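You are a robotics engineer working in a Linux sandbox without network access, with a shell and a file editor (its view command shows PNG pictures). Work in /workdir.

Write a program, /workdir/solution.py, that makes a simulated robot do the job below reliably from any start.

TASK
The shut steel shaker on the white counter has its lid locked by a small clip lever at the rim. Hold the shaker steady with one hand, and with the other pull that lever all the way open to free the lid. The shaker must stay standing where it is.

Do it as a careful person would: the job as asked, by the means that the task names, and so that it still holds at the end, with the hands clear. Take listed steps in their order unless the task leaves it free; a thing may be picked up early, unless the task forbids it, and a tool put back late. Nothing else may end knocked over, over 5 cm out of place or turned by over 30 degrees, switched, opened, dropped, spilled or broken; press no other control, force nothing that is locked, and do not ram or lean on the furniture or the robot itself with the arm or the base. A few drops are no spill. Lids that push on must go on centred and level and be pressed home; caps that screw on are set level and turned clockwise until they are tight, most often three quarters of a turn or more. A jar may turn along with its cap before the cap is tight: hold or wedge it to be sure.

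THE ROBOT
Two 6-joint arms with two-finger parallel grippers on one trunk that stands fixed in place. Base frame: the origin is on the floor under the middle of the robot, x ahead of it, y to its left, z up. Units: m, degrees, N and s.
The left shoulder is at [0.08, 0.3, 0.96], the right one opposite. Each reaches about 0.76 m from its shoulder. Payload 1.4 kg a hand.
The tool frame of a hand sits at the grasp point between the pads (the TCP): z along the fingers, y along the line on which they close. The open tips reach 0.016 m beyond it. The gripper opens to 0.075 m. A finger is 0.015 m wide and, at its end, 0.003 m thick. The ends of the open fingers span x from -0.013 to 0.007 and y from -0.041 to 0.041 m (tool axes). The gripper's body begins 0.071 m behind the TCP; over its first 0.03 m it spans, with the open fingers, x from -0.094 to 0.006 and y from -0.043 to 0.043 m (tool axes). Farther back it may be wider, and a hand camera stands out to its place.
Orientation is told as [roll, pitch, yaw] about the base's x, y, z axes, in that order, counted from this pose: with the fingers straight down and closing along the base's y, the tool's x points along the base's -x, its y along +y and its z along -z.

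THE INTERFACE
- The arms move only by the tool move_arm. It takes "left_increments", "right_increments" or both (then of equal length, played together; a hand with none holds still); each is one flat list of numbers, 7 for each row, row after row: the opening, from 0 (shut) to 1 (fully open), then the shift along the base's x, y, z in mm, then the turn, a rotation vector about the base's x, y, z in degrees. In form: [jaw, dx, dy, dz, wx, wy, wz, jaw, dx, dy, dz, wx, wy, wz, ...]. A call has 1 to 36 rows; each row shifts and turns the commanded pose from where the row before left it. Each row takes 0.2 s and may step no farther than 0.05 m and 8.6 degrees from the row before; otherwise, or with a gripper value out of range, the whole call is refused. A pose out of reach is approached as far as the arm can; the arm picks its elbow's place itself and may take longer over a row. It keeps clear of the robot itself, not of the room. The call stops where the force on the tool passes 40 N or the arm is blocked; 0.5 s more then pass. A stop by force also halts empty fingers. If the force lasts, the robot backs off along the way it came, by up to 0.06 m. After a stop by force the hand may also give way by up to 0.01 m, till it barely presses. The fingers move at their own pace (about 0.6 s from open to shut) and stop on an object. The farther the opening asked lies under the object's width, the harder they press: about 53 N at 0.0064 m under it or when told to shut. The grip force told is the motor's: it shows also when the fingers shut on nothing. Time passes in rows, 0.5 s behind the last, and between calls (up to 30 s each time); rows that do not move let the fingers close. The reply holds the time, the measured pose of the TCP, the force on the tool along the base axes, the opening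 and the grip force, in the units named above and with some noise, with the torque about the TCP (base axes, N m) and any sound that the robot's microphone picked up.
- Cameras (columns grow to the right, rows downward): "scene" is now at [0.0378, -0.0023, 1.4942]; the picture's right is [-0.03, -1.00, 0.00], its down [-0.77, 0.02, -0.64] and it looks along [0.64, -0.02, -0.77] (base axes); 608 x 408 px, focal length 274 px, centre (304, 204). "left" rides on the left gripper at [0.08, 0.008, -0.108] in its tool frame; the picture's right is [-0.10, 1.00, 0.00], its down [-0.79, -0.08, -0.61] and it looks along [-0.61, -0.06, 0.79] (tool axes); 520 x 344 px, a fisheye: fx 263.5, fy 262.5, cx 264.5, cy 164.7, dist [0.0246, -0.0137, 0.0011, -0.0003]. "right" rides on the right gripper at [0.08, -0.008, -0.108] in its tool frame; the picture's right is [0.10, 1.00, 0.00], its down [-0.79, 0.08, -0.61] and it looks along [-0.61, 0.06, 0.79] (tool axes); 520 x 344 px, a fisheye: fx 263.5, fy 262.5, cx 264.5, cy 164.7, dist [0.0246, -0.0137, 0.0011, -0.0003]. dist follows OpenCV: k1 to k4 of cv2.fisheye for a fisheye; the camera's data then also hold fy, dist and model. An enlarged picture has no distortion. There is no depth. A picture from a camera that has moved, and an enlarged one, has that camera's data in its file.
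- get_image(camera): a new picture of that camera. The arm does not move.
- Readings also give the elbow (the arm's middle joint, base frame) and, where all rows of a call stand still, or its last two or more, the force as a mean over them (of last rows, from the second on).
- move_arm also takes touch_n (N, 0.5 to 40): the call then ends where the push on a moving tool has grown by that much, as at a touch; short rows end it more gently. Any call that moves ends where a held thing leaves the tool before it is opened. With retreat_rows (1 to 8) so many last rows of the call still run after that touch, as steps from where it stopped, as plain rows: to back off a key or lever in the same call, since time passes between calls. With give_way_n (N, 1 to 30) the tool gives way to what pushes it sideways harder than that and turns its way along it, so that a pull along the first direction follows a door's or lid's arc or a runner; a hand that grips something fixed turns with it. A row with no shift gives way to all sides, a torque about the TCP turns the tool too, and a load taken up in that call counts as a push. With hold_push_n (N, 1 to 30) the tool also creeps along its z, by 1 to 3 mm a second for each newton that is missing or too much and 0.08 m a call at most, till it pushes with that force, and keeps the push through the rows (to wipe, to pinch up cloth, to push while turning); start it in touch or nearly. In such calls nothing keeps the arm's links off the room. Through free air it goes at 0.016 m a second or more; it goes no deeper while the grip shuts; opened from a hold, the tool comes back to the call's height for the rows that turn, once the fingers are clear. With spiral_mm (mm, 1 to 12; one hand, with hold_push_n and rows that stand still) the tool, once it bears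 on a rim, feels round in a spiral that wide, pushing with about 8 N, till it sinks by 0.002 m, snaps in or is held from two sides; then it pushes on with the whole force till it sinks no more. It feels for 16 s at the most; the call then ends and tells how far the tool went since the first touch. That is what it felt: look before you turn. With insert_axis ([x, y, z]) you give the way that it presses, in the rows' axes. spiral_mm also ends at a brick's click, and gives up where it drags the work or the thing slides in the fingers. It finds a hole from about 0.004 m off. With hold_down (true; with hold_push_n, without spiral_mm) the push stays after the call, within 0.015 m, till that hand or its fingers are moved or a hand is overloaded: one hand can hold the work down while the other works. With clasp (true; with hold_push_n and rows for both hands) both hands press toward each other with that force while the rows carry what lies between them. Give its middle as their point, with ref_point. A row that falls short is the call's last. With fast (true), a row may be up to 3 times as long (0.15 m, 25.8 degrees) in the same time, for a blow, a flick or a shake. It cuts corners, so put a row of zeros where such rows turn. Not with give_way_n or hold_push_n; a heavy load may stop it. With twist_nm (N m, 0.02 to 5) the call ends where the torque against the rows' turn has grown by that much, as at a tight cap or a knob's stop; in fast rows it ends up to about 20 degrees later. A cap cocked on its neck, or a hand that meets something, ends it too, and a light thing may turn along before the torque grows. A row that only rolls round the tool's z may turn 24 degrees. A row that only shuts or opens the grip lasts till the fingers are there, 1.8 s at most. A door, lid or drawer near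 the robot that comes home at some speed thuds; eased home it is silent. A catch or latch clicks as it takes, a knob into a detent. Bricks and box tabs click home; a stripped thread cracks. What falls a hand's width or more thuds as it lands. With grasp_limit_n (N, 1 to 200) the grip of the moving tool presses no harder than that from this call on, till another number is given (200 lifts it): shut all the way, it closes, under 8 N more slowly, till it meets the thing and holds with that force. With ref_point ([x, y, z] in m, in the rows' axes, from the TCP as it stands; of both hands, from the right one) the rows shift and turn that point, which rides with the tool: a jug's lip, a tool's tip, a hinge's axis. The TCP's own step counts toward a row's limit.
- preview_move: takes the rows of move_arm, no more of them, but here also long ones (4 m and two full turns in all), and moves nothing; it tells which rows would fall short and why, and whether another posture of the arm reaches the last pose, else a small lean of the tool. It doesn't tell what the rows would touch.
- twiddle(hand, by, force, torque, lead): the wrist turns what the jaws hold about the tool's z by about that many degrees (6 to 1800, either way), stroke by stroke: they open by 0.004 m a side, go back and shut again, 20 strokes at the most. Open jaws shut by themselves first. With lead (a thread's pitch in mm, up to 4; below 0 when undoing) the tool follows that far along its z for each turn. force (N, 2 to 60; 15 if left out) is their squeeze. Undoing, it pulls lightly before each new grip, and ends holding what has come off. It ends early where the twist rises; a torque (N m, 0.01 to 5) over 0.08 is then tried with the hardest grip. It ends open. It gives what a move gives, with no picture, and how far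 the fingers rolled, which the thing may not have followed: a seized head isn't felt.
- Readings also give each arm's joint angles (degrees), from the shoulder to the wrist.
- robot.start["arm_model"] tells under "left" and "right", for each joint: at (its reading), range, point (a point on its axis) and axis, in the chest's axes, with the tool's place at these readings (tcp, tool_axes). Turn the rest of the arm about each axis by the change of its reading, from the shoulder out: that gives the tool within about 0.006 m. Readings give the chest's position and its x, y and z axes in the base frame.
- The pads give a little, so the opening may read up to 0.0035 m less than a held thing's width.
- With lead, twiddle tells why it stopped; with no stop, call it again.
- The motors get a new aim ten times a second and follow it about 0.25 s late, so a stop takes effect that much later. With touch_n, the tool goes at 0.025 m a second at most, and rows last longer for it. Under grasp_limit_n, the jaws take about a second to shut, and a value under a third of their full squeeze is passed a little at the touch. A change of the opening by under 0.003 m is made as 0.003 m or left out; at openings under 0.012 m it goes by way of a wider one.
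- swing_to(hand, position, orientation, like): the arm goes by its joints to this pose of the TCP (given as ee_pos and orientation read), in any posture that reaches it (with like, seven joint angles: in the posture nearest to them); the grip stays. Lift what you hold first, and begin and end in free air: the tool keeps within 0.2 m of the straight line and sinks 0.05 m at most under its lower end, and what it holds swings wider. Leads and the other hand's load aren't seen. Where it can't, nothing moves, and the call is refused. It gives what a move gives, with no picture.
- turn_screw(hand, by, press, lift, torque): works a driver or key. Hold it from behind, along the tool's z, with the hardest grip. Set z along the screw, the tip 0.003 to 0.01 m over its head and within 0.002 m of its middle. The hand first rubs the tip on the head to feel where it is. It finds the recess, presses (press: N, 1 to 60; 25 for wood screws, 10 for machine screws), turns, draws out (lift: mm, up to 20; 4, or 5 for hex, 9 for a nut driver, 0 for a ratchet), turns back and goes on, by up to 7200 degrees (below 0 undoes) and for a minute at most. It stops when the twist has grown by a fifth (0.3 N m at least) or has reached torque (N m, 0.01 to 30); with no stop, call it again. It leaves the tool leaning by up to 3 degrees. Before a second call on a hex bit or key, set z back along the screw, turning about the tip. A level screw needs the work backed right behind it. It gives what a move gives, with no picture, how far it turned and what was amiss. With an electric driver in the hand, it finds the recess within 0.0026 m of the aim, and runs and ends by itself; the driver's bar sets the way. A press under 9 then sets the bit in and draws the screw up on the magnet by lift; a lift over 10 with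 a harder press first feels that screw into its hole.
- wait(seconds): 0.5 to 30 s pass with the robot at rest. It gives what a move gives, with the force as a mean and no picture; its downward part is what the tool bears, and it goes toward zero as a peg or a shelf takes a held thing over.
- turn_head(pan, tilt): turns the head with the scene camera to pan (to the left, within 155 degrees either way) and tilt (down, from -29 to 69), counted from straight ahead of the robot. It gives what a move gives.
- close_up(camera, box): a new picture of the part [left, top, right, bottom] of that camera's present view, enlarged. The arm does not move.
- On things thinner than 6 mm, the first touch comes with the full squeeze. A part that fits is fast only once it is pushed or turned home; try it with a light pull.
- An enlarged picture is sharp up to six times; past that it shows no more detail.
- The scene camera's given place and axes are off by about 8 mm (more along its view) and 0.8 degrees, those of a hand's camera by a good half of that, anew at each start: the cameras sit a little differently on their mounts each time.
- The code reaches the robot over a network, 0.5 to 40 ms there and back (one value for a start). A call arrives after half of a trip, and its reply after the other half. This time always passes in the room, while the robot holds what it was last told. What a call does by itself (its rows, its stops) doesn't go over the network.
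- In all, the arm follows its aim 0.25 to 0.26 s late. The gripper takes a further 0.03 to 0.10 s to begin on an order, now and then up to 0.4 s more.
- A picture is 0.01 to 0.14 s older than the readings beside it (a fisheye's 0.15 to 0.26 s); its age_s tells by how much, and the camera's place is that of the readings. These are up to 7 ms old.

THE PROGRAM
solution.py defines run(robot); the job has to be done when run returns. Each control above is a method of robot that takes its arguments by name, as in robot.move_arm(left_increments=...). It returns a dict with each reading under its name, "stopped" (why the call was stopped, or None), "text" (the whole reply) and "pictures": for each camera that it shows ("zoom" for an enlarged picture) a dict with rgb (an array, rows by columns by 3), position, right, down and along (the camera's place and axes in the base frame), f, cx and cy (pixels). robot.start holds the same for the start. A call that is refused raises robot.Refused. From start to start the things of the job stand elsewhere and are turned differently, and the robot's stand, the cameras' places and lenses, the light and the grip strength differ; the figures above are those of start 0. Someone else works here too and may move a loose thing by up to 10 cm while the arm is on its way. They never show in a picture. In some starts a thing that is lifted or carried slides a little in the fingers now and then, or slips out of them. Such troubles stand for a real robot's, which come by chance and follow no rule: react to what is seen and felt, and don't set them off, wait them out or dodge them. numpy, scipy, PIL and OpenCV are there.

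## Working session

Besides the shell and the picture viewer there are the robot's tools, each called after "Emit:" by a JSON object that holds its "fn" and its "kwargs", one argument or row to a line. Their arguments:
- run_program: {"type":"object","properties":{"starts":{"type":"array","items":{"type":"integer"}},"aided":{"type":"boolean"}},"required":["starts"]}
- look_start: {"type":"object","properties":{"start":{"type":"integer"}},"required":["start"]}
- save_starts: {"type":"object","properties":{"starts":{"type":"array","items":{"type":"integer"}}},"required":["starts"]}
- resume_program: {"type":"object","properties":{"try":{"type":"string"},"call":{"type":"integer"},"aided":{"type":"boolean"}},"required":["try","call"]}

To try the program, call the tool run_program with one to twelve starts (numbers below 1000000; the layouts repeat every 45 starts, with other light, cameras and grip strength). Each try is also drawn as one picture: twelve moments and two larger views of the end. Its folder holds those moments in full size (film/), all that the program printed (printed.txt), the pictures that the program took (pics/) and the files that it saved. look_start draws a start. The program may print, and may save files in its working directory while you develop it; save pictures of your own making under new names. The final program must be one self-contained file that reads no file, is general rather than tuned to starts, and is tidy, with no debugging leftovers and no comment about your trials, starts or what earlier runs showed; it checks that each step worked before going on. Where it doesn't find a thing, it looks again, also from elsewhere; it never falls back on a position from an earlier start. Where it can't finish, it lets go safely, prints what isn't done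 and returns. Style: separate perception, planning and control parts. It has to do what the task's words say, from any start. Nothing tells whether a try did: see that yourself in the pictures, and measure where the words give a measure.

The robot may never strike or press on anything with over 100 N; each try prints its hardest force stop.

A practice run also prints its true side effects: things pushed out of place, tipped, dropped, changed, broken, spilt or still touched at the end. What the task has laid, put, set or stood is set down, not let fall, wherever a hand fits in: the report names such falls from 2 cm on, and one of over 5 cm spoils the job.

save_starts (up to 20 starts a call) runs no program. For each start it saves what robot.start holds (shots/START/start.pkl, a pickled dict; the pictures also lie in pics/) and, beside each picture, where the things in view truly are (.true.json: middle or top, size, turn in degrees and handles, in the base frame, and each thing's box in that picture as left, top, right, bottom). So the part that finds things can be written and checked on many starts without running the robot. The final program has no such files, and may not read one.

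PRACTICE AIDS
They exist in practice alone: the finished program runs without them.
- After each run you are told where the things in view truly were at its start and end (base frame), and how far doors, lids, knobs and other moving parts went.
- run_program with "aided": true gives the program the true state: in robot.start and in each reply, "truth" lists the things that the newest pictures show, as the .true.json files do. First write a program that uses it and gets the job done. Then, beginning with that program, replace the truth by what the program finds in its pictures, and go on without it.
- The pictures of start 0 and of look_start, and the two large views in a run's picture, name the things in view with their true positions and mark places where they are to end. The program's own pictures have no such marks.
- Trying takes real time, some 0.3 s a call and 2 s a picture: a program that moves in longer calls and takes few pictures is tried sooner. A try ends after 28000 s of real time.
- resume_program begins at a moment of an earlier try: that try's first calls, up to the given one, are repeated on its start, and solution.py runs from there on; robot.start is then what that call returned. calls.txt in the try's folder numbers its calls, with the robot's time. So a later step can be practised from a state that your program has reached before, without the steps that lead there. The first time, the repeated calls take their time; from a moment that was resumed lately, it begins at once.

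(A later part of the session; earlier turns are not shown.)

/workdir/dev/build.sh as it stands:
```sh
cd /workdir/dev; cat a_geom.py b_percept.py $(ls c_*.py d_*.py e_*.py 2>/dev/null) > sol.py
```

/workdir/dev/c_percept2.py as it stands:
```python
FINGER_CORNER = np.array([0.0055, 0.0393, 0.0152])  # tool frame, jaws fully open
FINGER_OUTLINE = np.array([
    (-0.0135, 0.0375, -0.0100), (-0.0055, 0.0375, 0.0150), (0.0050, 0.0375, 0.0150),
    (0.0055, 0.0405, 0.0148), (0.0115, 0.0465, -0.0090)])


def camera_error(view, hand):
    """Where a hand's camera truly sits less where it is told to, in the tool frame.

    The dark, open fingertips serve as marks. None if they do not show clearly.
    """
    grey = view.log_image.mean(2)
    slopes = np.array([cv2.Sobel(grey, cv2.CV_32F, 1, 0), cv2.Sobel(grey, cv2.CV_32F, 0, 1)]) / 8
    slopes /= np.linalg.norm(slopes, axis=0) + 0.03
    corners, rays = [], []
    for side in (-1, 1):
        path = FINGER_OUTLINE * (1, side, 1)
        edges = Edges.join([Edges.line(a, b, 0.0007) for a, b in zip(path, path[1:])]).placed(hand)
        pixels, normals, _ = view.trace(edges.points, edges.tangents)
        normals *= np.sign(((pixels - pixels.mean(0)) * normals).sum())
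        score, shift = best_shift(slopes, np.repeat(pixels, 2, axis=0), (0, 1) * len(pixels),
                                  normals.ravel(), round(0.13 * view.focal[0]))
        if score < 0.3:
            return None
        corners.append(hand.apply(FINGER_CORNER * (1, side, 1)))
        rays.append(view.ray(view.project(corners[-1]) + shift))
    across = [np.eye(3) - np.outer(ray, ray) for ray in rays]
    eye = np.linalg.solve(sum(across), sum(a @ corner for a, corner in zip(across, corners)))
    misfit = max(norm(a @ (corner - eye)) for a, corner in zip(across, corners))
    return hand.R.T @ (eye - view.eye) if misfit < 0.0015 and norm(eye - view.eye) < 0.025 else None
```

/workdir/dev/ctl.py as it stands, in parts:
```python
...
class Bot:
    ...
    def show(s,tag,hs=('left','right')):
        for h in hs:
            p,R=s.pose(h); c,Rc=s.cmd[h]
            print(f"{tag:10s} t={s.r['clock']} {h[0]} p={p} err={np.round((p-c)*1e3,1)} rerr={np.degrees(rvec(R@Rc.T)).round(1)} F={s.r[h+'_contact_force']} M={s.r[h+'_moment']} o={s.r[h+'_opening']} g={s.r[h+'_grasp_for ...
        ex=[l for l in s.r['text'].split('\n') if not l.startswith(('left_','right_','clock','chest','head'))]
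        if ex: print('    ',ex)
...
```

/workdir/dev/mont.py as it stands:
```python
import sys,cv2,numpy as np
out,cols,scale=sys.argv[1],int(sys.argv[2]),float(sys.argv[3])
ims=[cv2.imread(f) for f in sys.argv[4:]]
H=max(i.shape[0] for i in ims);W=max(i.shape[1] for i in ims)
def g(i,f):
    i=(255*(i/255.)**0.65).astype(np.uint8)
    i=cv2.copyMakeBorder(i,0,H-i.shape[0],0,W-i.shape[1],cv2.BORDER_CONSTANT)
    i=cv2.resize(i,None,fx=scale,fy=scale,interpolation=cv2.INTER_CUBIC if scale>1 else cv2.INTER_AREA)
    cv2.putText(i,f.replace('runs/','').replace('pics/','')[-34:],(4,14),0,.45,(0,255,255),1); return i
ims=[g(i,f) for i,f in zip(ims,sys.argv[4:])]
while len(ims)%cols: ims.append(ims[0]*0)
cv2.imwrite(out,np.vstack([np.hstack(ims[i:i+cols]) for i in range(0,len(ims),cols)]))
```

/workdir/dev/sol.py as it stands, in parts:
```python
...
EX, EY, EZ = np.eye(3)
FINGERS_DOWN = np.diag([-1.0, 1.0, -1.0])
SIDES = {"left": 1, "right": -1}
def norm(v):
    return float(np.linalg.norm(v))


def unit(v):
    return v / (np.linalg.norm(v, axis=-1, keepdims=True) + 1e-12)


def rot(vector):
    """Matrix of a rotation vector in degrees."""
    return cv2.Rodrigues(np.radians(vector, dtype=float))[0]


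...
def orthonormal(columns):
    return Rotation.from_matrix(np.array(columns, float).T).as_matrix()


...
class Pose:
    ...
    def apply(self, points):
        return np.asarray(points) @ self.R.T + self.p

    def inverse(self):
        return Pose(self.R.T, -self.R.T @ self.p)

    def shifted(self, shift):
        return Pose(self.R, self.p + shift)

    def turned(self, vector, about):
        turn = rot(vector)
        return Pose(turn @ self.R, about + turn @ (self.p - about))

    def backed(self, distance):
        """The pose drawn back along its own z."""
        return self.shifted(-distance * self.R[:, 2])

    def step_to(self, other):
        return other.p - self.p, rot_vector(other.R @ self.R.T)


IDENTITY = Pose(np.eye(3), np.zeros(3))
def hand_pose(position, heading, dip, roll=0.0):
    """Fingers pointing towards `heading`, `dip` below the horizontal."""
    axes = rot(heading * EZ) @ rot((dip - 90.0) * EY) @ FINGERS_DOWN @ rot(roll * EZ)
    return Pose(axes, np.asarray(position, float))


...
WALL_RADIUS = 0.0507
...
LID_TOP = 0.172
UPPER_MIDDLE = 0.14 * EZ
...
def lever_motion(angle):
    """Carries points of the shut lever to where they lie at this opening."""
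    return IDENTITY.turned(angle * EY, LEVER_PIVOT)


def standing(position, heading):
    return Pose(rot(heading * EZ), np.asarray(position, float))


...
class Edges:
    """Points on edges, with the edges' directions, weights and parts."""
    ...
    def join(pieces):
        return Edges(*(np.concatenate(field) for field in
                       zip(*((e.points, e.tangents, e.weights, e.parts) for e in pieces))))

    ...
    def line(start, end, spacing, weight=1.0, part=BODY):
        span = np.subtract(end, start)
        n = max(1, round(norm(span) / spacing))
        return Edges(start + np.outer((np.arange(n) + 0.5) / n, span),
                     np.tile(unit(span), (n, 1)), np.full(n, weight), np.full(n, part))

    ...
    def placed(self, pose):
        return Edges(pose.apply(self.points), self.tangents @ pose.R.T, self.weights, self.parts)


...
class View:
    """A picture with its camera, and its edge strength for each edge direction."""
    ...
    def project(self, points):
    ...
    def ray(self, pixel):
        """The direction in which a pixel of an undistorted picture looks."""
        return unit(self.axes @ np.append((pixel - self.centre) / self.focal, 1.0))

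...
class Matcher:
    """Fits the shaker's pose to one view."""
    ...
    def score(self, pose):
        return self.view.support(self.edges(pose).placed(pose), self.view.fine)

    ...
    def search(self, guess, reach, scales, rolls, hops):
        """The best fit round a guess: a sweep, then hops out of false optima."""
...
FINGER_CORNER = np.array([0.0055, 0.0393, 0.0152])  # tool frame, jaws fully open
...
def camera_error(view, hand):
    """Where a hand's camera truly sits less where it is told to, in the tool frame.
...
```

View /workdir/pics/tips.png

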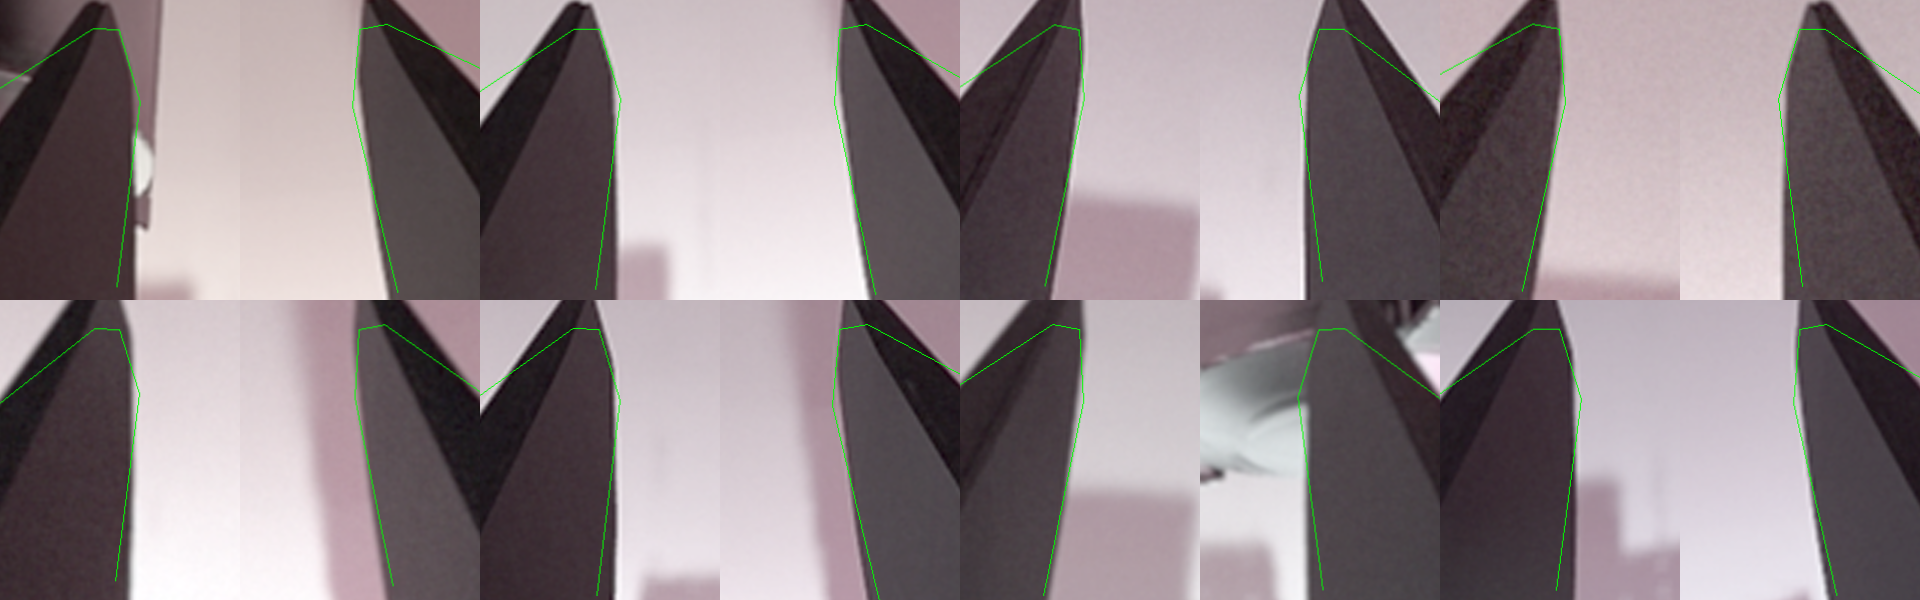

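```bash
cd /workdir/dev; cat > fit_tips.py <<'E'
import pickle,glob
from sol import *
from scipy.optimize import least_squares
D=[]
for d in sorted(glob.glob('../runs/007_start*')):
    s=int(d.split('start')[1]);L=pickle.load(open(d+'/log.pkl','rb'));st=pickle.load(open(f'../shots/{s}/start.pkl','rb'))
    for tag,r in L:
        if tag[0]!='f' or (s,tag[1]) in((11,'l'),(24,'r'),(35,'r'),(37,'r')): continue
        h=tag[1:];p=r['pictures']['zoom'];v=View(p);v0=View(st['pictures'][h])
        H0=Pose(Rotation.from_euler('xyz',st[h+'_orientation'],degrees=True).as_matrix()@FINGERS_DOWN,np.array(st[h+'_ee_pos']))
        H=Pose(v.axes,v.eye)@Pose(v0.axes,v0.eye).inverse()@H0
        g=cv2.GaussianBlur(p['rgb'].astype(np.float32).mean(2),(0,0),.8);rays=[];cs=[];cts=[]
        for sy in(-1,1):
            c=H.apply(FINGER_CORNER*(1,sy,1));u=v.project(c);x0,y0=int(u[0]-70),int(u[1]-60);w=g[y0:y0+170,x0:x0+140];th=np.exp((np.log(np.percentile(w,10)+25)+np.log(np.median(w[:60])+25))/2)-15
            w=cv2.resize(w,None,fx=4,fy=4,interpolation=cv2.INTER_LINEAR)
            n,lab,stt,_=cv2.connectedComponentsWithStats((w<th).astype(np.uint8));k=1+stt[1:,4].argmax()
            ct=(cv2.findContours((lab==k).astype(np.uint8),cv2.RETR_EXTERNAL,cv2.CHAIN_APPROX_NONE)[0][0][:,0]+.5)/4-.5+[x0,y0]
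            top=ct[:,1].min();q=np.array([ct[ct[:,1]<top+1.5,0].mean(),top]);rays.append(v.ray(q));cs.append(c);cts.append(ct[np.linalg.norm(ct-q,axis=1)<45][::6])
        A=[np.eye(3)-np.outer(a,a) for a in rays];eye=np.linalg.solve(sum(A),sum(a@c for a,c in zip(A,cs)))
        D.append((View(p,eye-v.eye),H,cts,H.R.T@(eye-v.eye)))
print(np.mean([d[3] for d in D],0)*1e3,np.std([d[3] for d in D],0)*1e3)
def poly(x): return np.array([(x[0],.0375,0.),(x[1],.0375,.015),(x[2],.0375,.015),(x[3],x[4],.0152),(x[5],x[6],.015),(.007,x[7],0.)])
def res(x):
    o=[]
    for v,H,cts,_ in D:
        for sy,ct in zip((-1,1),cts):
            q=v.project(H.apply(poly(x)*(1,sy,1)));q[0]=q[1]+3*(q[0]-q[1]);q[-1]=q[-2]+3*(q[-1]-q[-2]);a=q[:-1];b=q[1:]-a;t=np.clip(((ct[:,None]-a)*b).sum(-1)/(b*b).sum(-1),0,1)
            o.append(np.linalg.norm(ct[:,None]-a-t[...,None]*b,axis=-1).min(1))
    return np.concatenate(o)
r=least_squares(res,[-.011,-.004,.004,.0055,.0393,.0045,.0405,.043],x_scale=1e-3,loss='soft_l1',f_scale=.5);print(poly(r.x).round(4).tolist(),np.sqrt(np.mean(r.fun**2)))
E
python3 fit_tips.py
```

```text
[0.00929919 0.67263501 0.139303  ] [4.17818728 2.6740084  4.79302792]
[[-0.0191, 0.0375, 0.0], [-0.0024, 0.0375, 0.015], [0.0047, 0.0375, 0.015], [0.0055, 0.0391, 0.0152], [0.0056, 0.0401, 0.015], [0.007, 0.0417, 0.0]] 0.6532428277835591
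```

```bash
cd /workdir/dev; python3 - <<'E'
s=open('c_percept2.py').read()
a=s.index('FINGER_OUTLINE');b=s.index('def camera_error')
s=s[:a]+'''FINGER_OUTLINE = np.array([
    (-0.0160, 0.0375, 0.0028), (-0.0024, 0.0375, 0.0150), (0.0047, 0.0375, 0.0150),
    FINGER_CORNER, (0.0056, 0.0401, 0.0150), (0.0085, 0.0434, -0.0160)])


'''+s[b:]
s=s.replace("""        edges = Edges.join([Edges.line(a, b, 0.0007) for a, b in zip(path, path[1:])]).placed(hand)
""","""        edges = Edges.join([Edges.line(a, b, 0.0005) for a, b in zip(path, path[1:])]).placed(hand)
""")
open('c_percept2.py','w').write(s)
E
sh build.sh; python3 t_tips.py
```

```text
start11 left [-7.  -2.7 -2.3] [0.7, 0.67]
start11 right [-3.3  0.7 -2.6] [0.74, 0.74]
start13 left [-1.9  0.9  0.4] [0.74, 0.73]
start13 right [-4.   7.9  1. ] [0.69, 0.71]
start15 left [-1.8  5.4 -4.8] [0.73, 0.73]
start15 right [ 4.1 -0.2  2.4] [0.73, 0.72]
start17 left [ 4.1 -3.  -5.7] [0.72, 0.72]
start17 right [ 4.3 -1.  -2.4] [0.74, 0.73]
_start2 left [2.3 1.1 2.8] [0.74, 0.74]
_start2 right [-1.7  1.7 -0.6] [0.73, 0.73]
start23 left [ 6.8  1.6 -2.3] [0.73, 0.71]
start23 right [-5.5  1.2  0.5] [0.71, 0.73]
start24 left [-3.5 -4.1  3.2] [0.74, 0.66]
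start24 right [0.9 0.1 3.1] [0.74, 0.72]
start35 left [ 4.9 -0.7 -4.8] [0.74, 0.72]
start35 right [ 0.9 -2.4  0.2] [0.73, 0.48]
start37 left [-3.3 -0.3 -0.9] [0.74, 0.73]
start37 right [ 5.2  2.5 -2.9] [0.75, 0.73]
_start4 left [-0.9  2.7  1.4] [0.73, 0.71]
_start4 right [-3.5 -0.   6.7] [0.74, 0.72]
_start6 left [-4.6 -1.1  5.7] [0.73, 0.71]
_start6 right [-2.  -0.9 -1.3] [0.75, 0.74]
_start9 left [0.9 3.3 9.8] [0.74, 0.73]
_start9 right [10.3 -0.6 -9. ] [0.73, 0.7]
[ 0.07193141  0.50696558 -0.10423908] [4.28077416 2.59499406 4.10557634]
```

View /workdir/pics/tips.png

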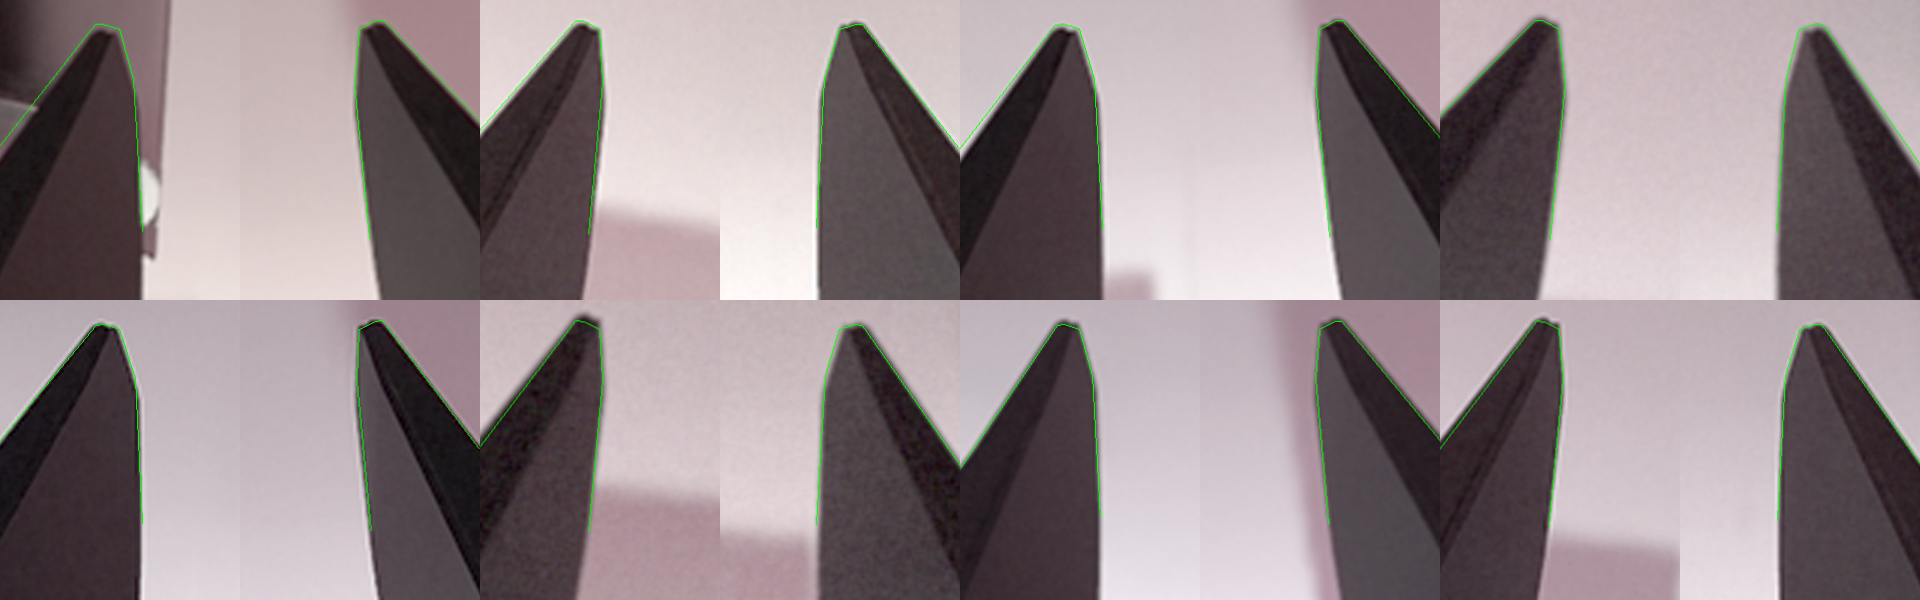

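```bash
cd /workdir/dev; cat > xp.py <<'E'
import pickle,json
from sol import *
class Rig:
    def __init__(s,robot):
        s.robot=robot;s.r=robot.start;s.cmd={h:s.pose(h) for h in SIDES};s.jaw={h:min(1,s.r[h+'_opening']/.075) for h in SIDES};s.err={h:np.zeros(3) for h in SIDES};s.log=[];s.tr=None
    def pose(s,h): return Pose(Rotation.from_euler('xyz',s.r[h+'_orientation'],degrees=True).as_matrix()@FINGERS_DOWN,np.array(s.r[h+'_ee_pos']))
    def show(s,tag,hs):
        for h in hs:
            e,w=s.cmd[h].step_to(s.pose(h));R=s.pose(h).R
            print(f"{tag:7s} t={s.r['clock']} {h[0]} err_tool={(R.T@e*1e3).round(1)} Ft={(R.T@s.r[h+'_contact_force']).round(1)} o={s.r[h+'_opening']} g={s.r[h+'_grasp_force']}",s.r['stopped'] or '')
        ex=[l for l in s.r['text'].split('\n') if not l.startswith(('left_','right_','clock','chest','head','left joints','right joints'))]
        if ex: print('    ',ex)
    def path(s,tag,P,jaw={},hold=0,**kw):
        a={}
        for h,ps in P.items():
            s.jaw[h]=j=jaw.get(h,s.jaw[h]);rows=[]
            for p in ps+[ps[-1]]*hold:
                d,w=s.cmd[h].step_to(p);rows+=[j,*(d*1e3),*w];s.cmd[h]=p
            a[h+'_increments']=[float(x) for x in rows]
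        s.r=s.robot.move_arm(**a,**kw)
        if tag: s.show(tag,P)
        if s.r['stopped']:
            for h in P: s.cmd[h]=s.pose(h)
    def go(s,tag,T,step=.03,turn=6,**kw):
        n=max(1,*[int(np.ceil(max(norm(s.cmd[h].step_to(p)[0])/step,norm(s.cmd[h].step_to(p)[1])/turn))) for h,p in T.items()])
        s.path(tag,{h:[s.cmd[h].turned(s.cmd[h].step_to(p)[1]*k/n,s.cmd[h].p).shifted(s.cmd[h].step_to(p)[0]*k/n) for k in range(1,n+1)] for h,p in T.items()},**kw)
    def settle(s,tag,h,T,n=2,**kw):
        s.go(None,{h:T},hold=1,**kw)
        for i in range(n):
            d,w=s.pose(h).step_to(T)
            if norm(d)<.001: break
            s.go(None,{h:s.cmd[h].shifted(d)},hold=1)
        print(tag,h[0],'left',(s.pose(h).step_to(T)[0]*1e3).round(1));s.show(tag,[h])
    def view(s,cam,c,half):
        r=s.robot.get_image(camera=cam);v=View(r['pictures'][cam]);u=v.project(c);k=half*v.focal[0]/norm(c-v.eye)
        box=[int(x) for x in np.r_[np.maximum(u-k,0),np.minimum(u+k,v.size)]]
        r=s.robot.close_up(camera=cam,box=box);s.tr=r.get('truth')
        return View(r['pictures']['zoom'],s.pose(cam).R@s.err[cam] if cam in SIDES else 0.)
    def calib(s,h):
        v=View(s.robot.close_up(camera=h,box=[140,80,390,220])['pictures']['zoom']);s.err[h]=camera_error(v,s.pose(h));print('cam',h,s.err[h].round(4))
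    def look(s,h,guess,wide=False,lever=0.,parts=(0,1,2)):
        v=s.view(h,guess.apply([0,0,.125]),.095);m=Matcher(v,lever,parts)
        P=m.search(guess,130,(.88,.92,.96,1,1.04,1.08,1.12),(-6,-3,0,3,6),10) if wide else m.search(guess,50,(.96,1,1.04),(0,),6)
        print('look',h[0],'%.3f'%m.score(P),'moved',((P.apply(UPPER_MIDDLE)-guess.apply(UPPER_MIDDLE))*1e3).round(1),guess.step_to(P)[1].round(1),'hand in shaker',((P.inverse()@s.pose(h)).p*1e3).round(1))
        s.v=v;return P
    def truth(s,tag=''):
        t=s.robot.get_image(camera='scene')['truth']
        print('  TRUTH',tag,[(x['centre'],x['yaw'],x['tilt']) if 'yaw' in x else (x['name'][-4:],x['now']) for x in t])
    def ready(s):
        s.go(None,{h:Pose(s.cmd[h].R,np.array([.28,k*.34,1.04])) for h,k in SIDES.items()})
        s.go(None,{h:hand_pose([.36,k*.34,1.14],k*10,60) for h,k in SIDES.items()},hold=1)
        for h in SIDES: s.calib(h)
        s.go(None,{h:hand_pose([.36,k*.3,1.16],-k*20,35) for h,k in SIDES.items()})
def truepose(t):
    c=[x for x in t if x['name'].endswith('clip')][0];ax=c['axis'];th=np.degrees(np.arctan2(-ax[0],ax[1]))%360
    C=np.array(c['pivot'])-0.0544*(rot(th*EZ)@EX);C[2]=0.9
    return standing(C,th)
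E
cd ..; cat > solution.py <<'E'
import sys,os; sys.path.insert(0,'/workdir/dev')
from xp import *
def run(robot):
    b=Rig(robot); S=truepose(robot.start['truth']); b.ready()
    H,P='right','left'; beta=68
    tip=np.sqrt(WALL_RADIUS**2-.0375**2)
    G=hand_pose(rot(beta*EZ)@[tip,0,0]+.11*EZ,beta+180,10).backed(.016)
    b.go('view',{H:S@G.backed(.08)},hold=1); SH=b.look(H,S,True)
    b.settle('near',H,SH@G.backed(.02)); SH=b.look(H,SH)
    b.settle('near',H,SH@G.backed(.004),step=.008); SH=b.look(H,SH); b.truth()
    b.settle('touch',H,SH@G.backed(-.001),step=.002); SH=b.look(H,SH); b.truth()
    for f in (6,12,20,35):
        b.go('grip%d'%f,{H:b.cmd[H]},hold=6,jaw={H:0},grasp_limit_n=f); b.truth()
        if b.r[H+'_opening']<.05: break
    SH=b.look(H,SH)
E
```

```text
(no output)
```

Emit:
{"fn": "run_program", "kwargs": {
  "starts": [0],
  "aided": true
}}

```text
start 0: the program ran to its end; ended at 29 s after 29 calls; force stops 0; side effects: shaker hand is still touched; picture: runs/008_start0/film.png
truly, at the start (base frame, m): front steel shaker middle [0.564, -0.084, 0.982], turned -172.0 degrees; front steel shaker clip middle [0.522, -0.039, 1.05], turned to 0.0 degrees (shut 0.0, open 50.0); front steel shaker lid middle [0.563, -0.078, 1.058], turned to -0.0 degrees (shut 0.0, open 105.0)
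truly, at the end (base frame, m): front steel shaker middle [0.584, -0.073, 0.982], turned -173.0 degrees; front steel shaker clip middle [0.543, -0.027, 1.05], turned to 0.0 degrees (shut 0.0, open 50.0); front steel shaker lid middle [0.583, -0.067, 1.058], turned to -0.0 degrees (shut 0.0, open 105.0)
truly, parts that move: front steel shaker clip turns from 0 (shut) to 50 (open) degrees: 0 at the start, 0 to 0 on the way, 0 at the end; front steel shaker lid turns from 0 (shut) to 105 (open) degrees: -0 at the start, -0 to -0 on the way, -0 at the end
cam left [-0.0027  0.001   0.0066]
cam right [-0.0022  0.0026  0.0026]
view    t=8.0 r err_tool=[2.1 1.4 0. ] Ft=[-2.5 -1.5 -2.7] o=0.0749 g=0.0 
look r 0.229 moved [ 7.6  3.6 -5.8] [-0.3  2.2  1.2] hand in shaker [ 54.9 125.4 125.4]
near r left [-1.2 -1.1 -0.2]
near    t=12.9 r err_tool=[6.8 2.6 2.4] Ft=[ 1.5  1.2 -0.9] o=0.0749 g=0.1 
look r 0.175 moved [ 1.5 -1.6  3.5] [-0.8  0.7 -0. ] hand in shaker [ 27.9  62.1 111.8]
near r left [-0.8  0.3  1.3]
near    t=17.1 r err_tool=[8.8 1.  1.1] Ft=[ 2.1  0.5 -2.3] o=0.0749 g=0.1 
look r 0.140 moved [0.2 1.1 0.8] [-0.6  0.6  3.3] hand in shaker [ 21.7  48.9 110.7]
  TRUTH  [([0.564, -0.083, 0.982], -171.0, 0), ('clip', 0.0), (' lid', -0.0)]
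touch r left [ 0.3 -0.2  2.6]
touch   t=21.8 r err_tool=[ 9.5  0.1 -0.2] Ft=[ 2.3  1.3 -4.4] o=0.0749 g=0.2 
look r 0.134 moved [4.  3.4 0.2] [ 0.   0.4 -0.3] hand in shaker [ 19.1  50.4 109.2]
  TRUTH  [([0.568, -0.081, 0.982], -170.0, 0), ('clip', 0.0), (' lid', -0.0)]
grip6   t=29.2 r err_tool=[8.9 1.6 0.3] Ft=[ 2.3  0.7 -4.2] o=0.0 g=31.8 
  TRUTH  [([0.584, -0.073, 0.982], -173.0, 0), ('clip', 0.0), (' lid', -0.0)]
look r 0.115 moved [ -2.2 -10.4 -13.8] [ 0.6 -0.8 -5.5] hand in shaker [ 21.5  43.3 124.7]
```

```bash
cd /workdir; cat > solution.py <<'E'
import sys,os; sys.path.insert(0,'/workdir/dev')
from xp import *
def run(robot):
    b=Rig(robot); S=truepose(robot.start['truth']); b.ready()
    H,P='right','left'; beta=80
    G=hand_pose(LID_TOP*EZ,beta+180,25); G=G.shifted(-G.R@[.005,0,.013])
    b.go('view',{H:S@G.backed(.10)},hold=1); SH=b.look(H,S,True)
    T=hand_pose([.066,0,.167],180,25); T=T.backed(.006)
    b.go('view',{P:S@T.backed(.08)},hold=1,jaw={P:.5}); SP=b.look(P,S,True)
    b.settle('near',H,SH@G.shifted(.015*EZ),jaw={H:.25})
    b.go('touch',{H:b.cmd[H].shifted(-.02*EZ)},step=.004,hold=2); b.truth()
    for i in range(3):
        b.go('press',{H:b.cmd[H].shifted(-.01*EZ)},step=.004,hold=2); print((SH@G).step_to(b.pose(H)))
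    b.truth()
    SP=b.look(P,SP)
    b.settle('near',P,SP@T.backed(.02)); SP=b.look(P,SP)
    b.settle('at',P,SP@T,step=.008); SP=b.look(P,SP)
    b.go('grip',{P:b.cmd[P]},hold=4,jaw={P:0},grasp_limit_n=25); b.truth()
    pt=np.array([.066,0,.166]);c0=b.cmd[P]
    for a in range(6,73,6):
        b.go('pull%d'%a,{P:c0.shifted(SP.R@(lever_motion(a).apply(pt)-pt))},step=.003,hold=2); b.truth()
    b.look(P,SP,lever=50)
    b.go('open',{P:b.cmd[P]},hold=3,jaw={P:.5}); b.truth()
    b.go('back',{P:b.cmd[P].backed(.07)}); b.truth()
    b.go('lift',{H:b.cmd[H].shifted(.08*EZ)},step=.01); b.truth()
    b.view('scene',S.apply([0,0,.12]),.13)
E
```

```text
(no output)
```

Emit:
{"fn": "run_program", "kwargs": {
  "starts": [0],
  "aided": true
}}

```text
start 0: the program ran to its end; ended at 59 s after 68 calls; force stops 0; side effects: none; picture: runs/009_start0/film.png
truly, at the start (base frame, m): front steel shaker middle [0.564, -0.084, 0.982], turned -172.0 degrees; front steel shaker clip middle [0.522, -0.039, 1.05], turned to 0.0 degrees (shut 0.0, open 50.0); front steel shaker lid middle [0.563, -0.078, 1.058], turned to -0.0 degrees (shut 0.0, open 105.0)
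truly, at the end (base frame, m): front steel shaker middle [0.556, -0.082, 0.982], turned -173.0 degrees; front steel shaker clip middle [0.515, -0.036, 1.05], turned to 0.0 degrees (shut 0.0, open 50.0); front steel shaker lid middle [0.556, -0.076, 1.058], turned to -0.0 degrees (shut 0.0, open 105.0)
truly, parts that move: front steel shaker clip turns from 0 (shut) to 50 (open) degrees: 0 at the start, 0 to 1.5 on the way, 0 at the end; front steel shaker lid turns from 0 (shut) to 105 (open) degrees: -0 at the start, -0 to -0 on the way, -0 at the end
clip', 0.6), (' lid', -0.0)]
pull6   t=38.1 l err_tool=[ 2.6 -0.   6.2] Ft=[-4.7  2.1  4.5] o=0.0158 g=26.9 
  TRUTH  [([0.564, -0.084, 0.982], -171.0, 0), ('clip', 0.7), (' lid', -0.0)]
pull12  t=39.4 l err_tool=[ 0.3 -0.1  8. ] Ft=[-4.4  0.9  5.9] o=0.0158 g=26.6 
  TRUTH  [([0.563, -0.084, 0.982], -171.0, 0), ('clip', 1.0), (' lid', -0.0)]
pull18  t=40.8 l err_tool=[-2.5 -0.   9.5] Ft=[-3.5  1.2  5.5] o=0.0158 g=26.8 
  TRUTH  [([0.562, -0.083, 0.983], -171.0, 1), ('clip', 1.0), (' lid', -0.0)]
pull24  t=42.1 l err_tool=[-4.9 -0.1  9.6] Ft=[-4.7  1.6  6.2] o=0.0158 g=27.7 
  TRUTH  [([0.561, -0.082, 0.983], -171.0, 2), ('clip', 0.7), (' lid', -0.0)]
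pull30  t=43.5 l err_tool=[-7.7 -0.6  9.3] Ft=[-4.6  0.8  6.4] o=0.0158 g=26.8 
  TRUTH  [([0.56, -0.081, 0.984], -171.0, 2), ('clip', 0.7), (' lid', -0.0)]
pull36  t=44.8 l err_tool=[-10.4  -0.7   8.8] Ft=[-5.  -0.   6.4] o=0.0158 g=26.5 
  TRUTH  [([0.558, -0.08, 0.984], -172.0, 3), ('clip', 0.7), (' lid', -0.0)]
pull42  t=46.2 l err_tool=[-13.7  -0.6   8.7] Ft=[-6.1  1.7  6.1] o=0.0158 g=26.4 
  TRUTH  [([0.557, -0.08, 0.985], -172.0, 3), ('clip', 0.9), (' lid', -0.0)]
pull48  t=47.5 l err_tool=[-16.8  -0.9   7.6] Ft=[-5.   1.2  5.7] o=0.0158 g=26.7 
  TRUTH  [([0.556, -0.079, 0.985], -172.0, 4), ('clip', 0.8), (' lid', -0.0)]
pull54  t=48.9 l err_tool=[-20.3  -0.3   7.4] Ft=[-6.   0.2  4.9] o=0.0158 g=26.8 
  TRUTH  [([0.556, -0.079, 0.985], -172.0, 4), ('clip', 1.0), (' lid', -0.0)]
pull60  t=50.3 l err_tool=[-24.   -0.6   6.2] Ft=[-6.   1.2  5. ] o=0.0158 g=27.2 
  TRUTH  [([0.555, -0.078, 0.986], -172.0, 5), ('clip', 1.1), (' lid', -0.0)]
pull66  t=51.6 l err_tool=[-27.7  -0.4   5.2] Ft=[-5.6  0.9  3.5] o=0.0158 g=26.7 
  TRUTH  [([0.554, -0.078, 0.986], -172.0, 5), ('clip', 1.2), (' lid', -0.0)]
pull72  t=53.0 l err_tool=[-31.9  -0.3   5.2] Ft=[-6.4  0.6  3.7] o=0.0158 g=27.3 
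  TRUTH  [([0.555, -0.078, 0.986], -172.0, 5), ('clip', 1.5), (' lid', -0.0)]
look l 0.242 moved [-10.9  10.7   1.4] [-2.6 -3.4 -0.7] hand in shaker [ 71.2   0.3 164.3]
open    t=55.6 l err_tool=[-7.9 -2.7  1.5] Ft=[-0.3 -0.3 -0.3] o=0.038 g=0.0 
  TRUTH  [([0.556, -0.082, 0.982], -173.0, 0), ('clip', 0.1), (' lid', -0.0)]
back    t=56.8 l err_tool=[-1.1  0.8  6.6] Ft=[-3.   0.   3.9] o=0.038 g=0.0 
  TRUTH  [([0.556, -0.082, 0.982], -173.0, 0), ('clip', 0.0), (' lid', -0.0)]
lift    t=59.1 r err_tool=[1.8 0.9 1.7] Ft=[ 5.8  1.6 -3.5] o=0.0185 g=0.1 
  TRUTH  [([0.556, -0.082, 0.982], -173.0, 0), ('clip', 0.0), (' lid', -0.0)]
```

```bash
cd /workdir; head -32 runs/009_start0/printed.txt; python3 dev/mont.py pics/m.png 4 0.9 $(ls runs/009_start0/pics/*zoom.png | tail -7) runs/009_start0/film/08*.png
```

```text
cam left [-0.003   0.001   0.0063]
cam right [-0.0023  0.0025  0.0031]
view    t=7.8 r err_tool=[10.4  0.4  1.5] Ft=[ 2.9  0.8 -1.4] o=0.0749 g=0.0 
look r 0.256 moved [ 2.2  2.8 -5.5] [ 0.1  1.8 -0.8] hand in shaker [ 18.5 107.2 217.2]
view    t=12.6 l err_tool=[ 8.5 -1.3  1.2] Ft=[ 3.6  0.2 -2.6] o=0.038 g=0.0 
look l 0.276 moved [ 6.  -3.3 -2.2] [ 2.8 -2.9 -1.4] hand in shaker [152.9   2.9 197.9]
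near r left [-0.8 -0.2  0.9]
near    t=17.7 r err_tool=[ 3.1 -0.6  4.5] Ft=[ 1.2  0.1 -0.9] o=0.0185 g=0.0 
touch   t=19.8 r err_tool=[-6.9 -1.4  4.4] Ft=[-3.9 -1.6  2.4] o=0.0185 g=0.2 
  TRUTH  [([0.564, -0.084, 0.982], -172.0, 0), ('clip', 0.0), (' lid', -0.0)]
press   t=21.4 r err_tool=[-15.9  -1.8   3.8] Ft=[-5.8 -0.7  2. ] o=0.0185 g=0.3 
(array([0.00770598, 0.00312001, 0.00207704]), array([ 1.43581573, -3.67085299,  0.10109416]))
press   t=22.9 r err_tool=[-25.4  -2.8   3.7] Ft=[-4.8 -0.7  2.9] o=0.0185 g=0.1 
(array([0.01060598, 0.00412001, 0.00117704]), array([ 2.01162706, -5.22860323,  0.18790527]))
press   t=24.4 r err_tool=[-34.5  -4.    4.3] Ft=[-6.7 -1.4  0.7] o=0.0185 g=0.0 
(array([ 1.35059845e-02,  5.02001231e-03, -2.29612088e-05]), array([ 2.63849305, -6.75777622,  0.15969127]))
  TRUTH  [([0.564, -0.084, 0.982], -172.0, 0), ('clip', 0.0), (' lid', -0.0)]
look l 0.289 moved [ 0.7 -0.3 -0.1] [0.1 0.2 0.1] hand in shaker [153.    3.  198.5]
near l left [-2.1  1.2 -2.5]
near    t=28.7 l err_tool=[-0.4  0.7  1.7] Ft=[-3.3  0.6  0.3] o=0.038 g=0.1 
look l 0.273 moved [-0.7  1.2  1.5] [ 0. -0.  0.] hand in shaker [ 85.8  -0.4 179. ]
at l left [-1.2  1.1  0.3]
at      t=33.0 l err_tool=[ 1.6 -0.1  2.9] Ft=[-1.9  0.7  2.3] o=0.038 g=0.1 
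look l 0.274 moved [-0.7 -0.3  0.8] [-0.  -0.  -0.1] hand in shaker [ 69.5  -0.6 168.4]
grip    t=36.7 l err_tool=[ 4.9 -0.9  3.6] Ft=[-0.1  0.  -1. ] o=0.0158 g=26.3 
  TRUTH  [([0.564, -0.084, 0.982], -171.0, 0), ('clip', 0.6), (' lid', -0.0)]
pull6   t=38.1 l err_tool=[ 2.6 -0.   6.2] Ft=[-4.7  2.1  4.5] o=0.0158 g=26.9 
  TRUTH  [([0.564, -0.084, 0.982], -171.0, 0), ('clip', 0.7), (' lid', -0.0)]
pull12  t=39.4 l err_tool=[ 0.3 -0.1  8. ] Ft=[-4.4  0.9  5.9] o=0.0158 g=26.6 
  TRUTH  [([0.563, -0.084, 0.982], -171.0, 0), ('clip', 1.0), (' lid', -0.0)]
pull18  t=40.8 l err_tool=[-2.5 -0.   9.5] Ft=[-3.5  1.2  5.5] o=0.0158 g=26.8 
  TRUTH  [([0.562, -0.083, 0.983], -171.0, 1), ('clip', 1.0), (' lid', -0.0)]
```

View /workdir/pics/m.png

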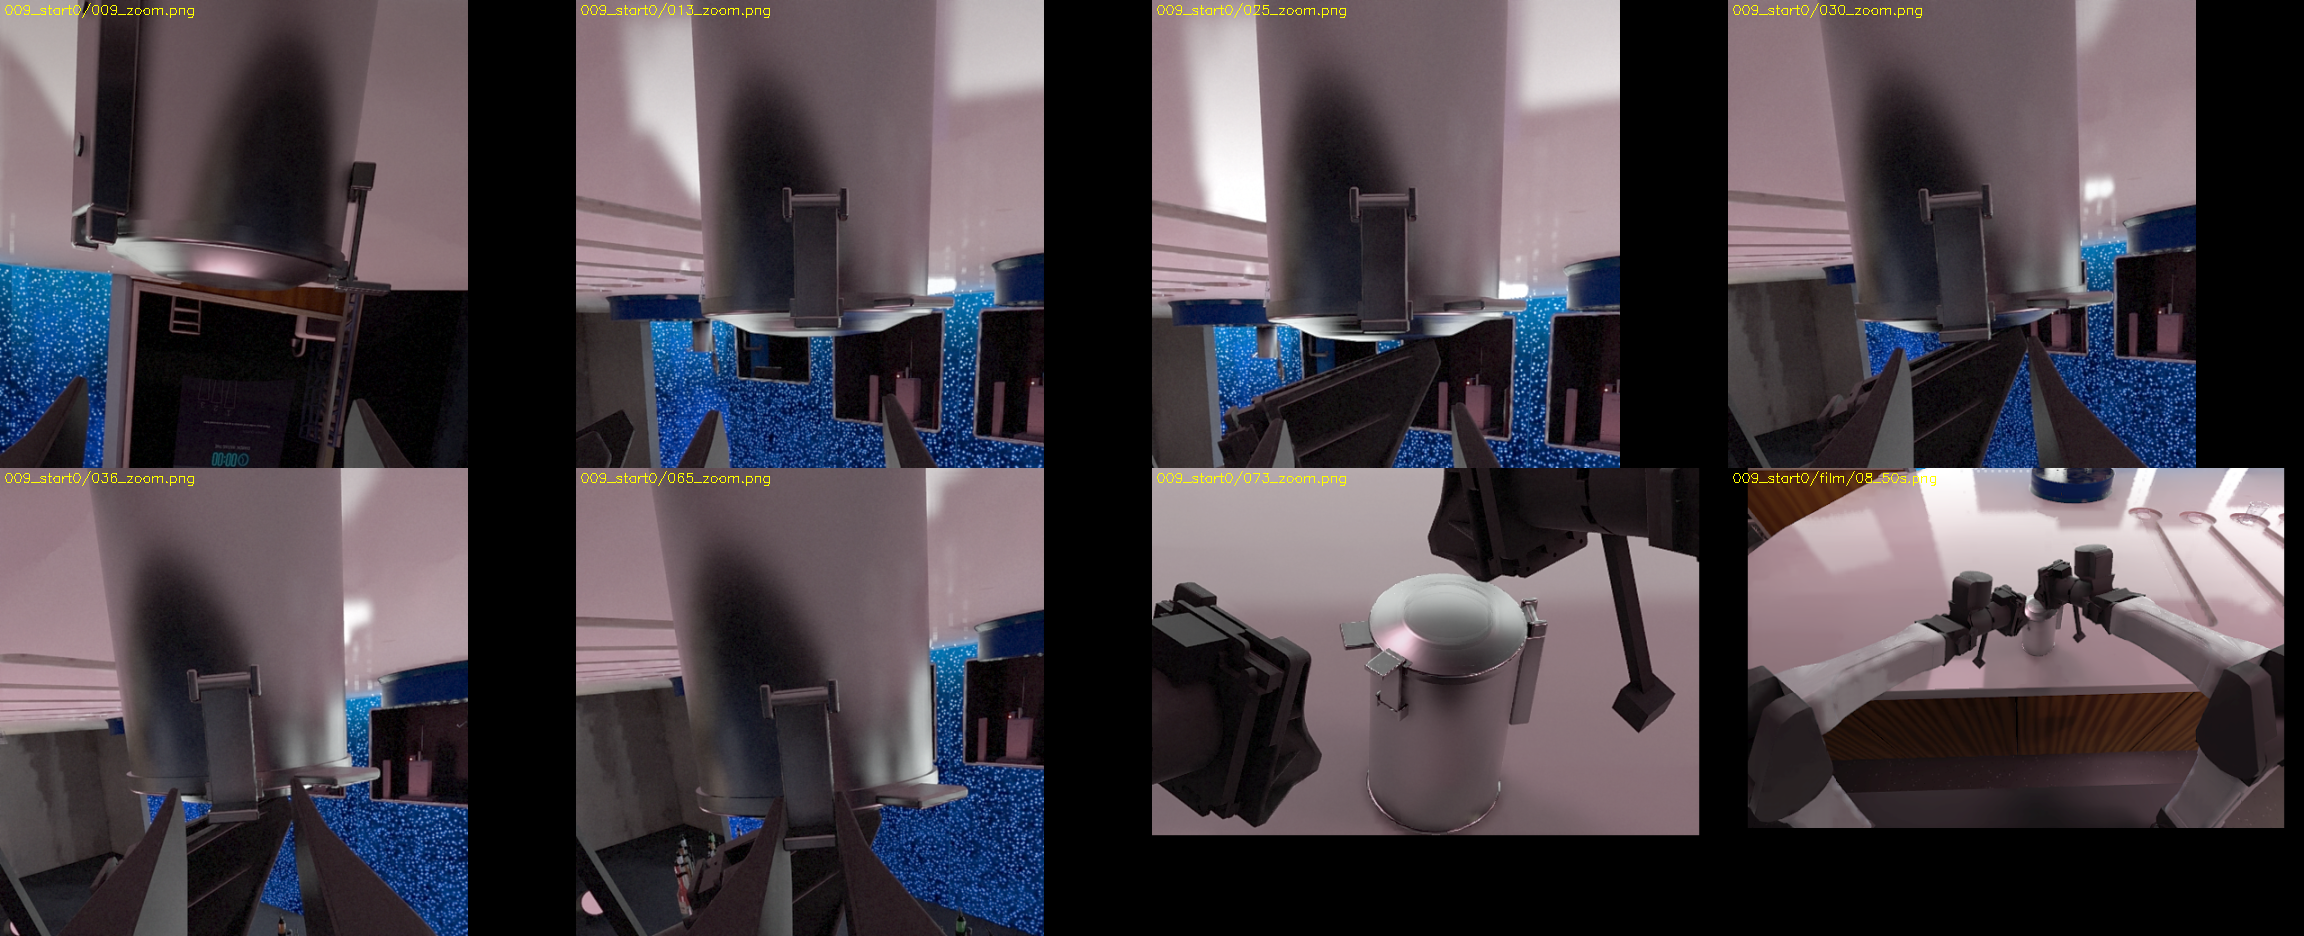

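```bash
cd /workdir/dev; cat > d_plan.py <<'E'
# ---------------------------------------------------------------------------
# Planning
# ---------------------------------------------------------------------------

JOINT_STIFFNESS = np.array([80.0, 80.0, 80.0, 10.0, 10.0, 10.0])  # N m per radian


class Kinematics:
    """One arm's joints, from the model that the robot gives. Angles in degrees."""

    def __init__(self, start, side):
        model = start["arm_model"][side]
        chest = Pose(orthonormal(start["chest axes"]), np.array(start["chest position"]))
        self.driven = np.linalg.norm(model["axis"], axis=1) > 0.5
        self.rest = np.array(model["at"])[self.driven]
        self.low, self.high = np.array(model["range"])[self.driven].T
        self.points = chest.apply(model["point"])[self.driven]
        self.axes = unit(np.array(model["axis"])[self.driven]) @ chest.R.T
        self.tool = chest @ Pose(orthonormal(model["tool_axes"]), np.array(model["tcp"]))

    def forward(self, angles):
        """The tool's pose and its Jacobian (per radian)."""
        motion, points, axes = IDENTITY, [], []
        for point, axis, change in zip(self.points, self.axes, angles - self.rest):
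            points.append(motion.apply(point))
            axes.append(motion.R @ axis)
            motion = motion @ IDENTITY.turned(change * axis, point)
        tool = motion @ self.tool
        return tool, np.c_[np.cross(axes, tool.p - points), axes].T

    def solve(self, target, angles=None, margin=0.0):
        """Joint angles for a pose, `margin` inside their ranges; None if there are none."""
        angles = self.rest if angles is None else angles
        weights = np.repeat([1.0, 0.25], 3)
        for _ in range(40):
            angles = np.clip(angles, self.low + margin, self.high - margin)
            tool, jacobian = self.forward(angles)
            shift, turn = tool.step_to(target)
            error, jacobian = weights * np.r_[shift, np.radians(turn)], weights[:, None] * jacobian
            if norm(error) < 1e-4:
                return angles
            step = jacobian.T @ np.linalg.solve(jacobian @ jacobian.T + 1e-4 * np.eye(6), error)
            angles = angles + np.degrees(step) / max(1.0, np.abs(step).max() / 0.4)
        return None

    def loaded(self, angles, force, torque=(0.0, 0.0, 0.0)):
        """What the soft joints must be told so that, at `angles`, the tool exerts this load."""
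        effort = self.forward(angles)[1].T @ np.r_[force, torque]
        return angles + np.degrees(effort / JOINT_STIFFNESS)


E
sh build.sh; python3 - <<'E'
s=open('/workdir/dev/xp.py').read()
s=s.replace("s.log=[];s.tr=None","s.log=[];s.tr=None;s.K={h:Kinematics(robot.start,h) for h in SIDES} if 'arm_model' in robot.start else None")
s=s.replace("        if tag: s.show(tag,P)\n","        s.log.append((tag,{h:(s.cmd[h].R,s.cmd[h].p) for h in SIDES},s.r));pickle.dump((s.robot.start,s.log),open('log.pkl','wb'))\n        if tag: s.show(tag,P)\n")
s=s.replace("    def view(s,cam","""    def q(s,h): return np.array(s.r[h+'_joint angles'])[s.K[h].driven]
    def load(s,h,X,F,Tq=(0,0,0)):
        K=s.K[h];q=K.solve(X,s.q(h));return K.forward(K.loaded(q,F,Tq))[0]
    def view(s,cam""")
s=s.replace("Ft={(R.T@s.r[h+'_contact_force']).round(1)}","F={s.r[h+'_contact_force']} M={s.r[h+'_moment']}")
open('/workdir/dev/xp.py','w').write(s)
E
cd ..; cat > solution.py <<'E'
import sys,os; sys.path.insert(0,'/workdir/dev')
from xp import *
def run(robot):
    b=Rig(robot); S=truepose(robot.start['truth']); b.ready()
    H,P='right','left'; beta=80
    G=hand_pose(LID_TOP*EZ,beta+180,25); G=G.shifted(-G.R@[.005,0,.013])
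    b.go('view',{H:S@G.backed(.10)},hold=1); SH=b.look(H,S,True)
    T=hand_pose([.066,0,.167],180,25); T=T.backed(.006)
    b.go('view',{P:S@T.backed(.08)},hold=1,jaw={P:.5}); SP=b.look(P,S,True)
    b.settle('near',H,SH@G.shifted(.012*EZ),jaw={H:.25}); SH=b.look(H,SH)
    b.go('touch',{H:SH@G},step=.004,hold=2)
    for f in (4,8,12,16,20):
        b.go('press%d'%f,{H:b.load(H,SH@G,-f*EZ)},step=.008,turn=2,hold=2); print(*[x.round(4) for x in (SH@G).step_to(b.pose(H))])
    b.truth(); b.look(H,SH)
    SP=b.look(P,SP)
    b.settle('near',P,SP@T.backed(.02)); SP=b.look(P,SP)
    b.settle('at',P,SP@T,step=.008); SP=b.look(P,SP)
    b.go('grip',{P:b.cmd[P]},hold=4,jaw={P:0},grasp_limit_n=20); b.truth()
    X=b.pose(P)
    for f in (3,5,7,9,11,13):
        b.go('pull%d'%f,{P:b.load(P,X,f*SP.R@unit(np.array([1,0,-.6])))},step=.005,turn=2,hold=2); b.truth()
    b.look(P,SP,parts=(0,2))
E
```

```text
(no output)
```

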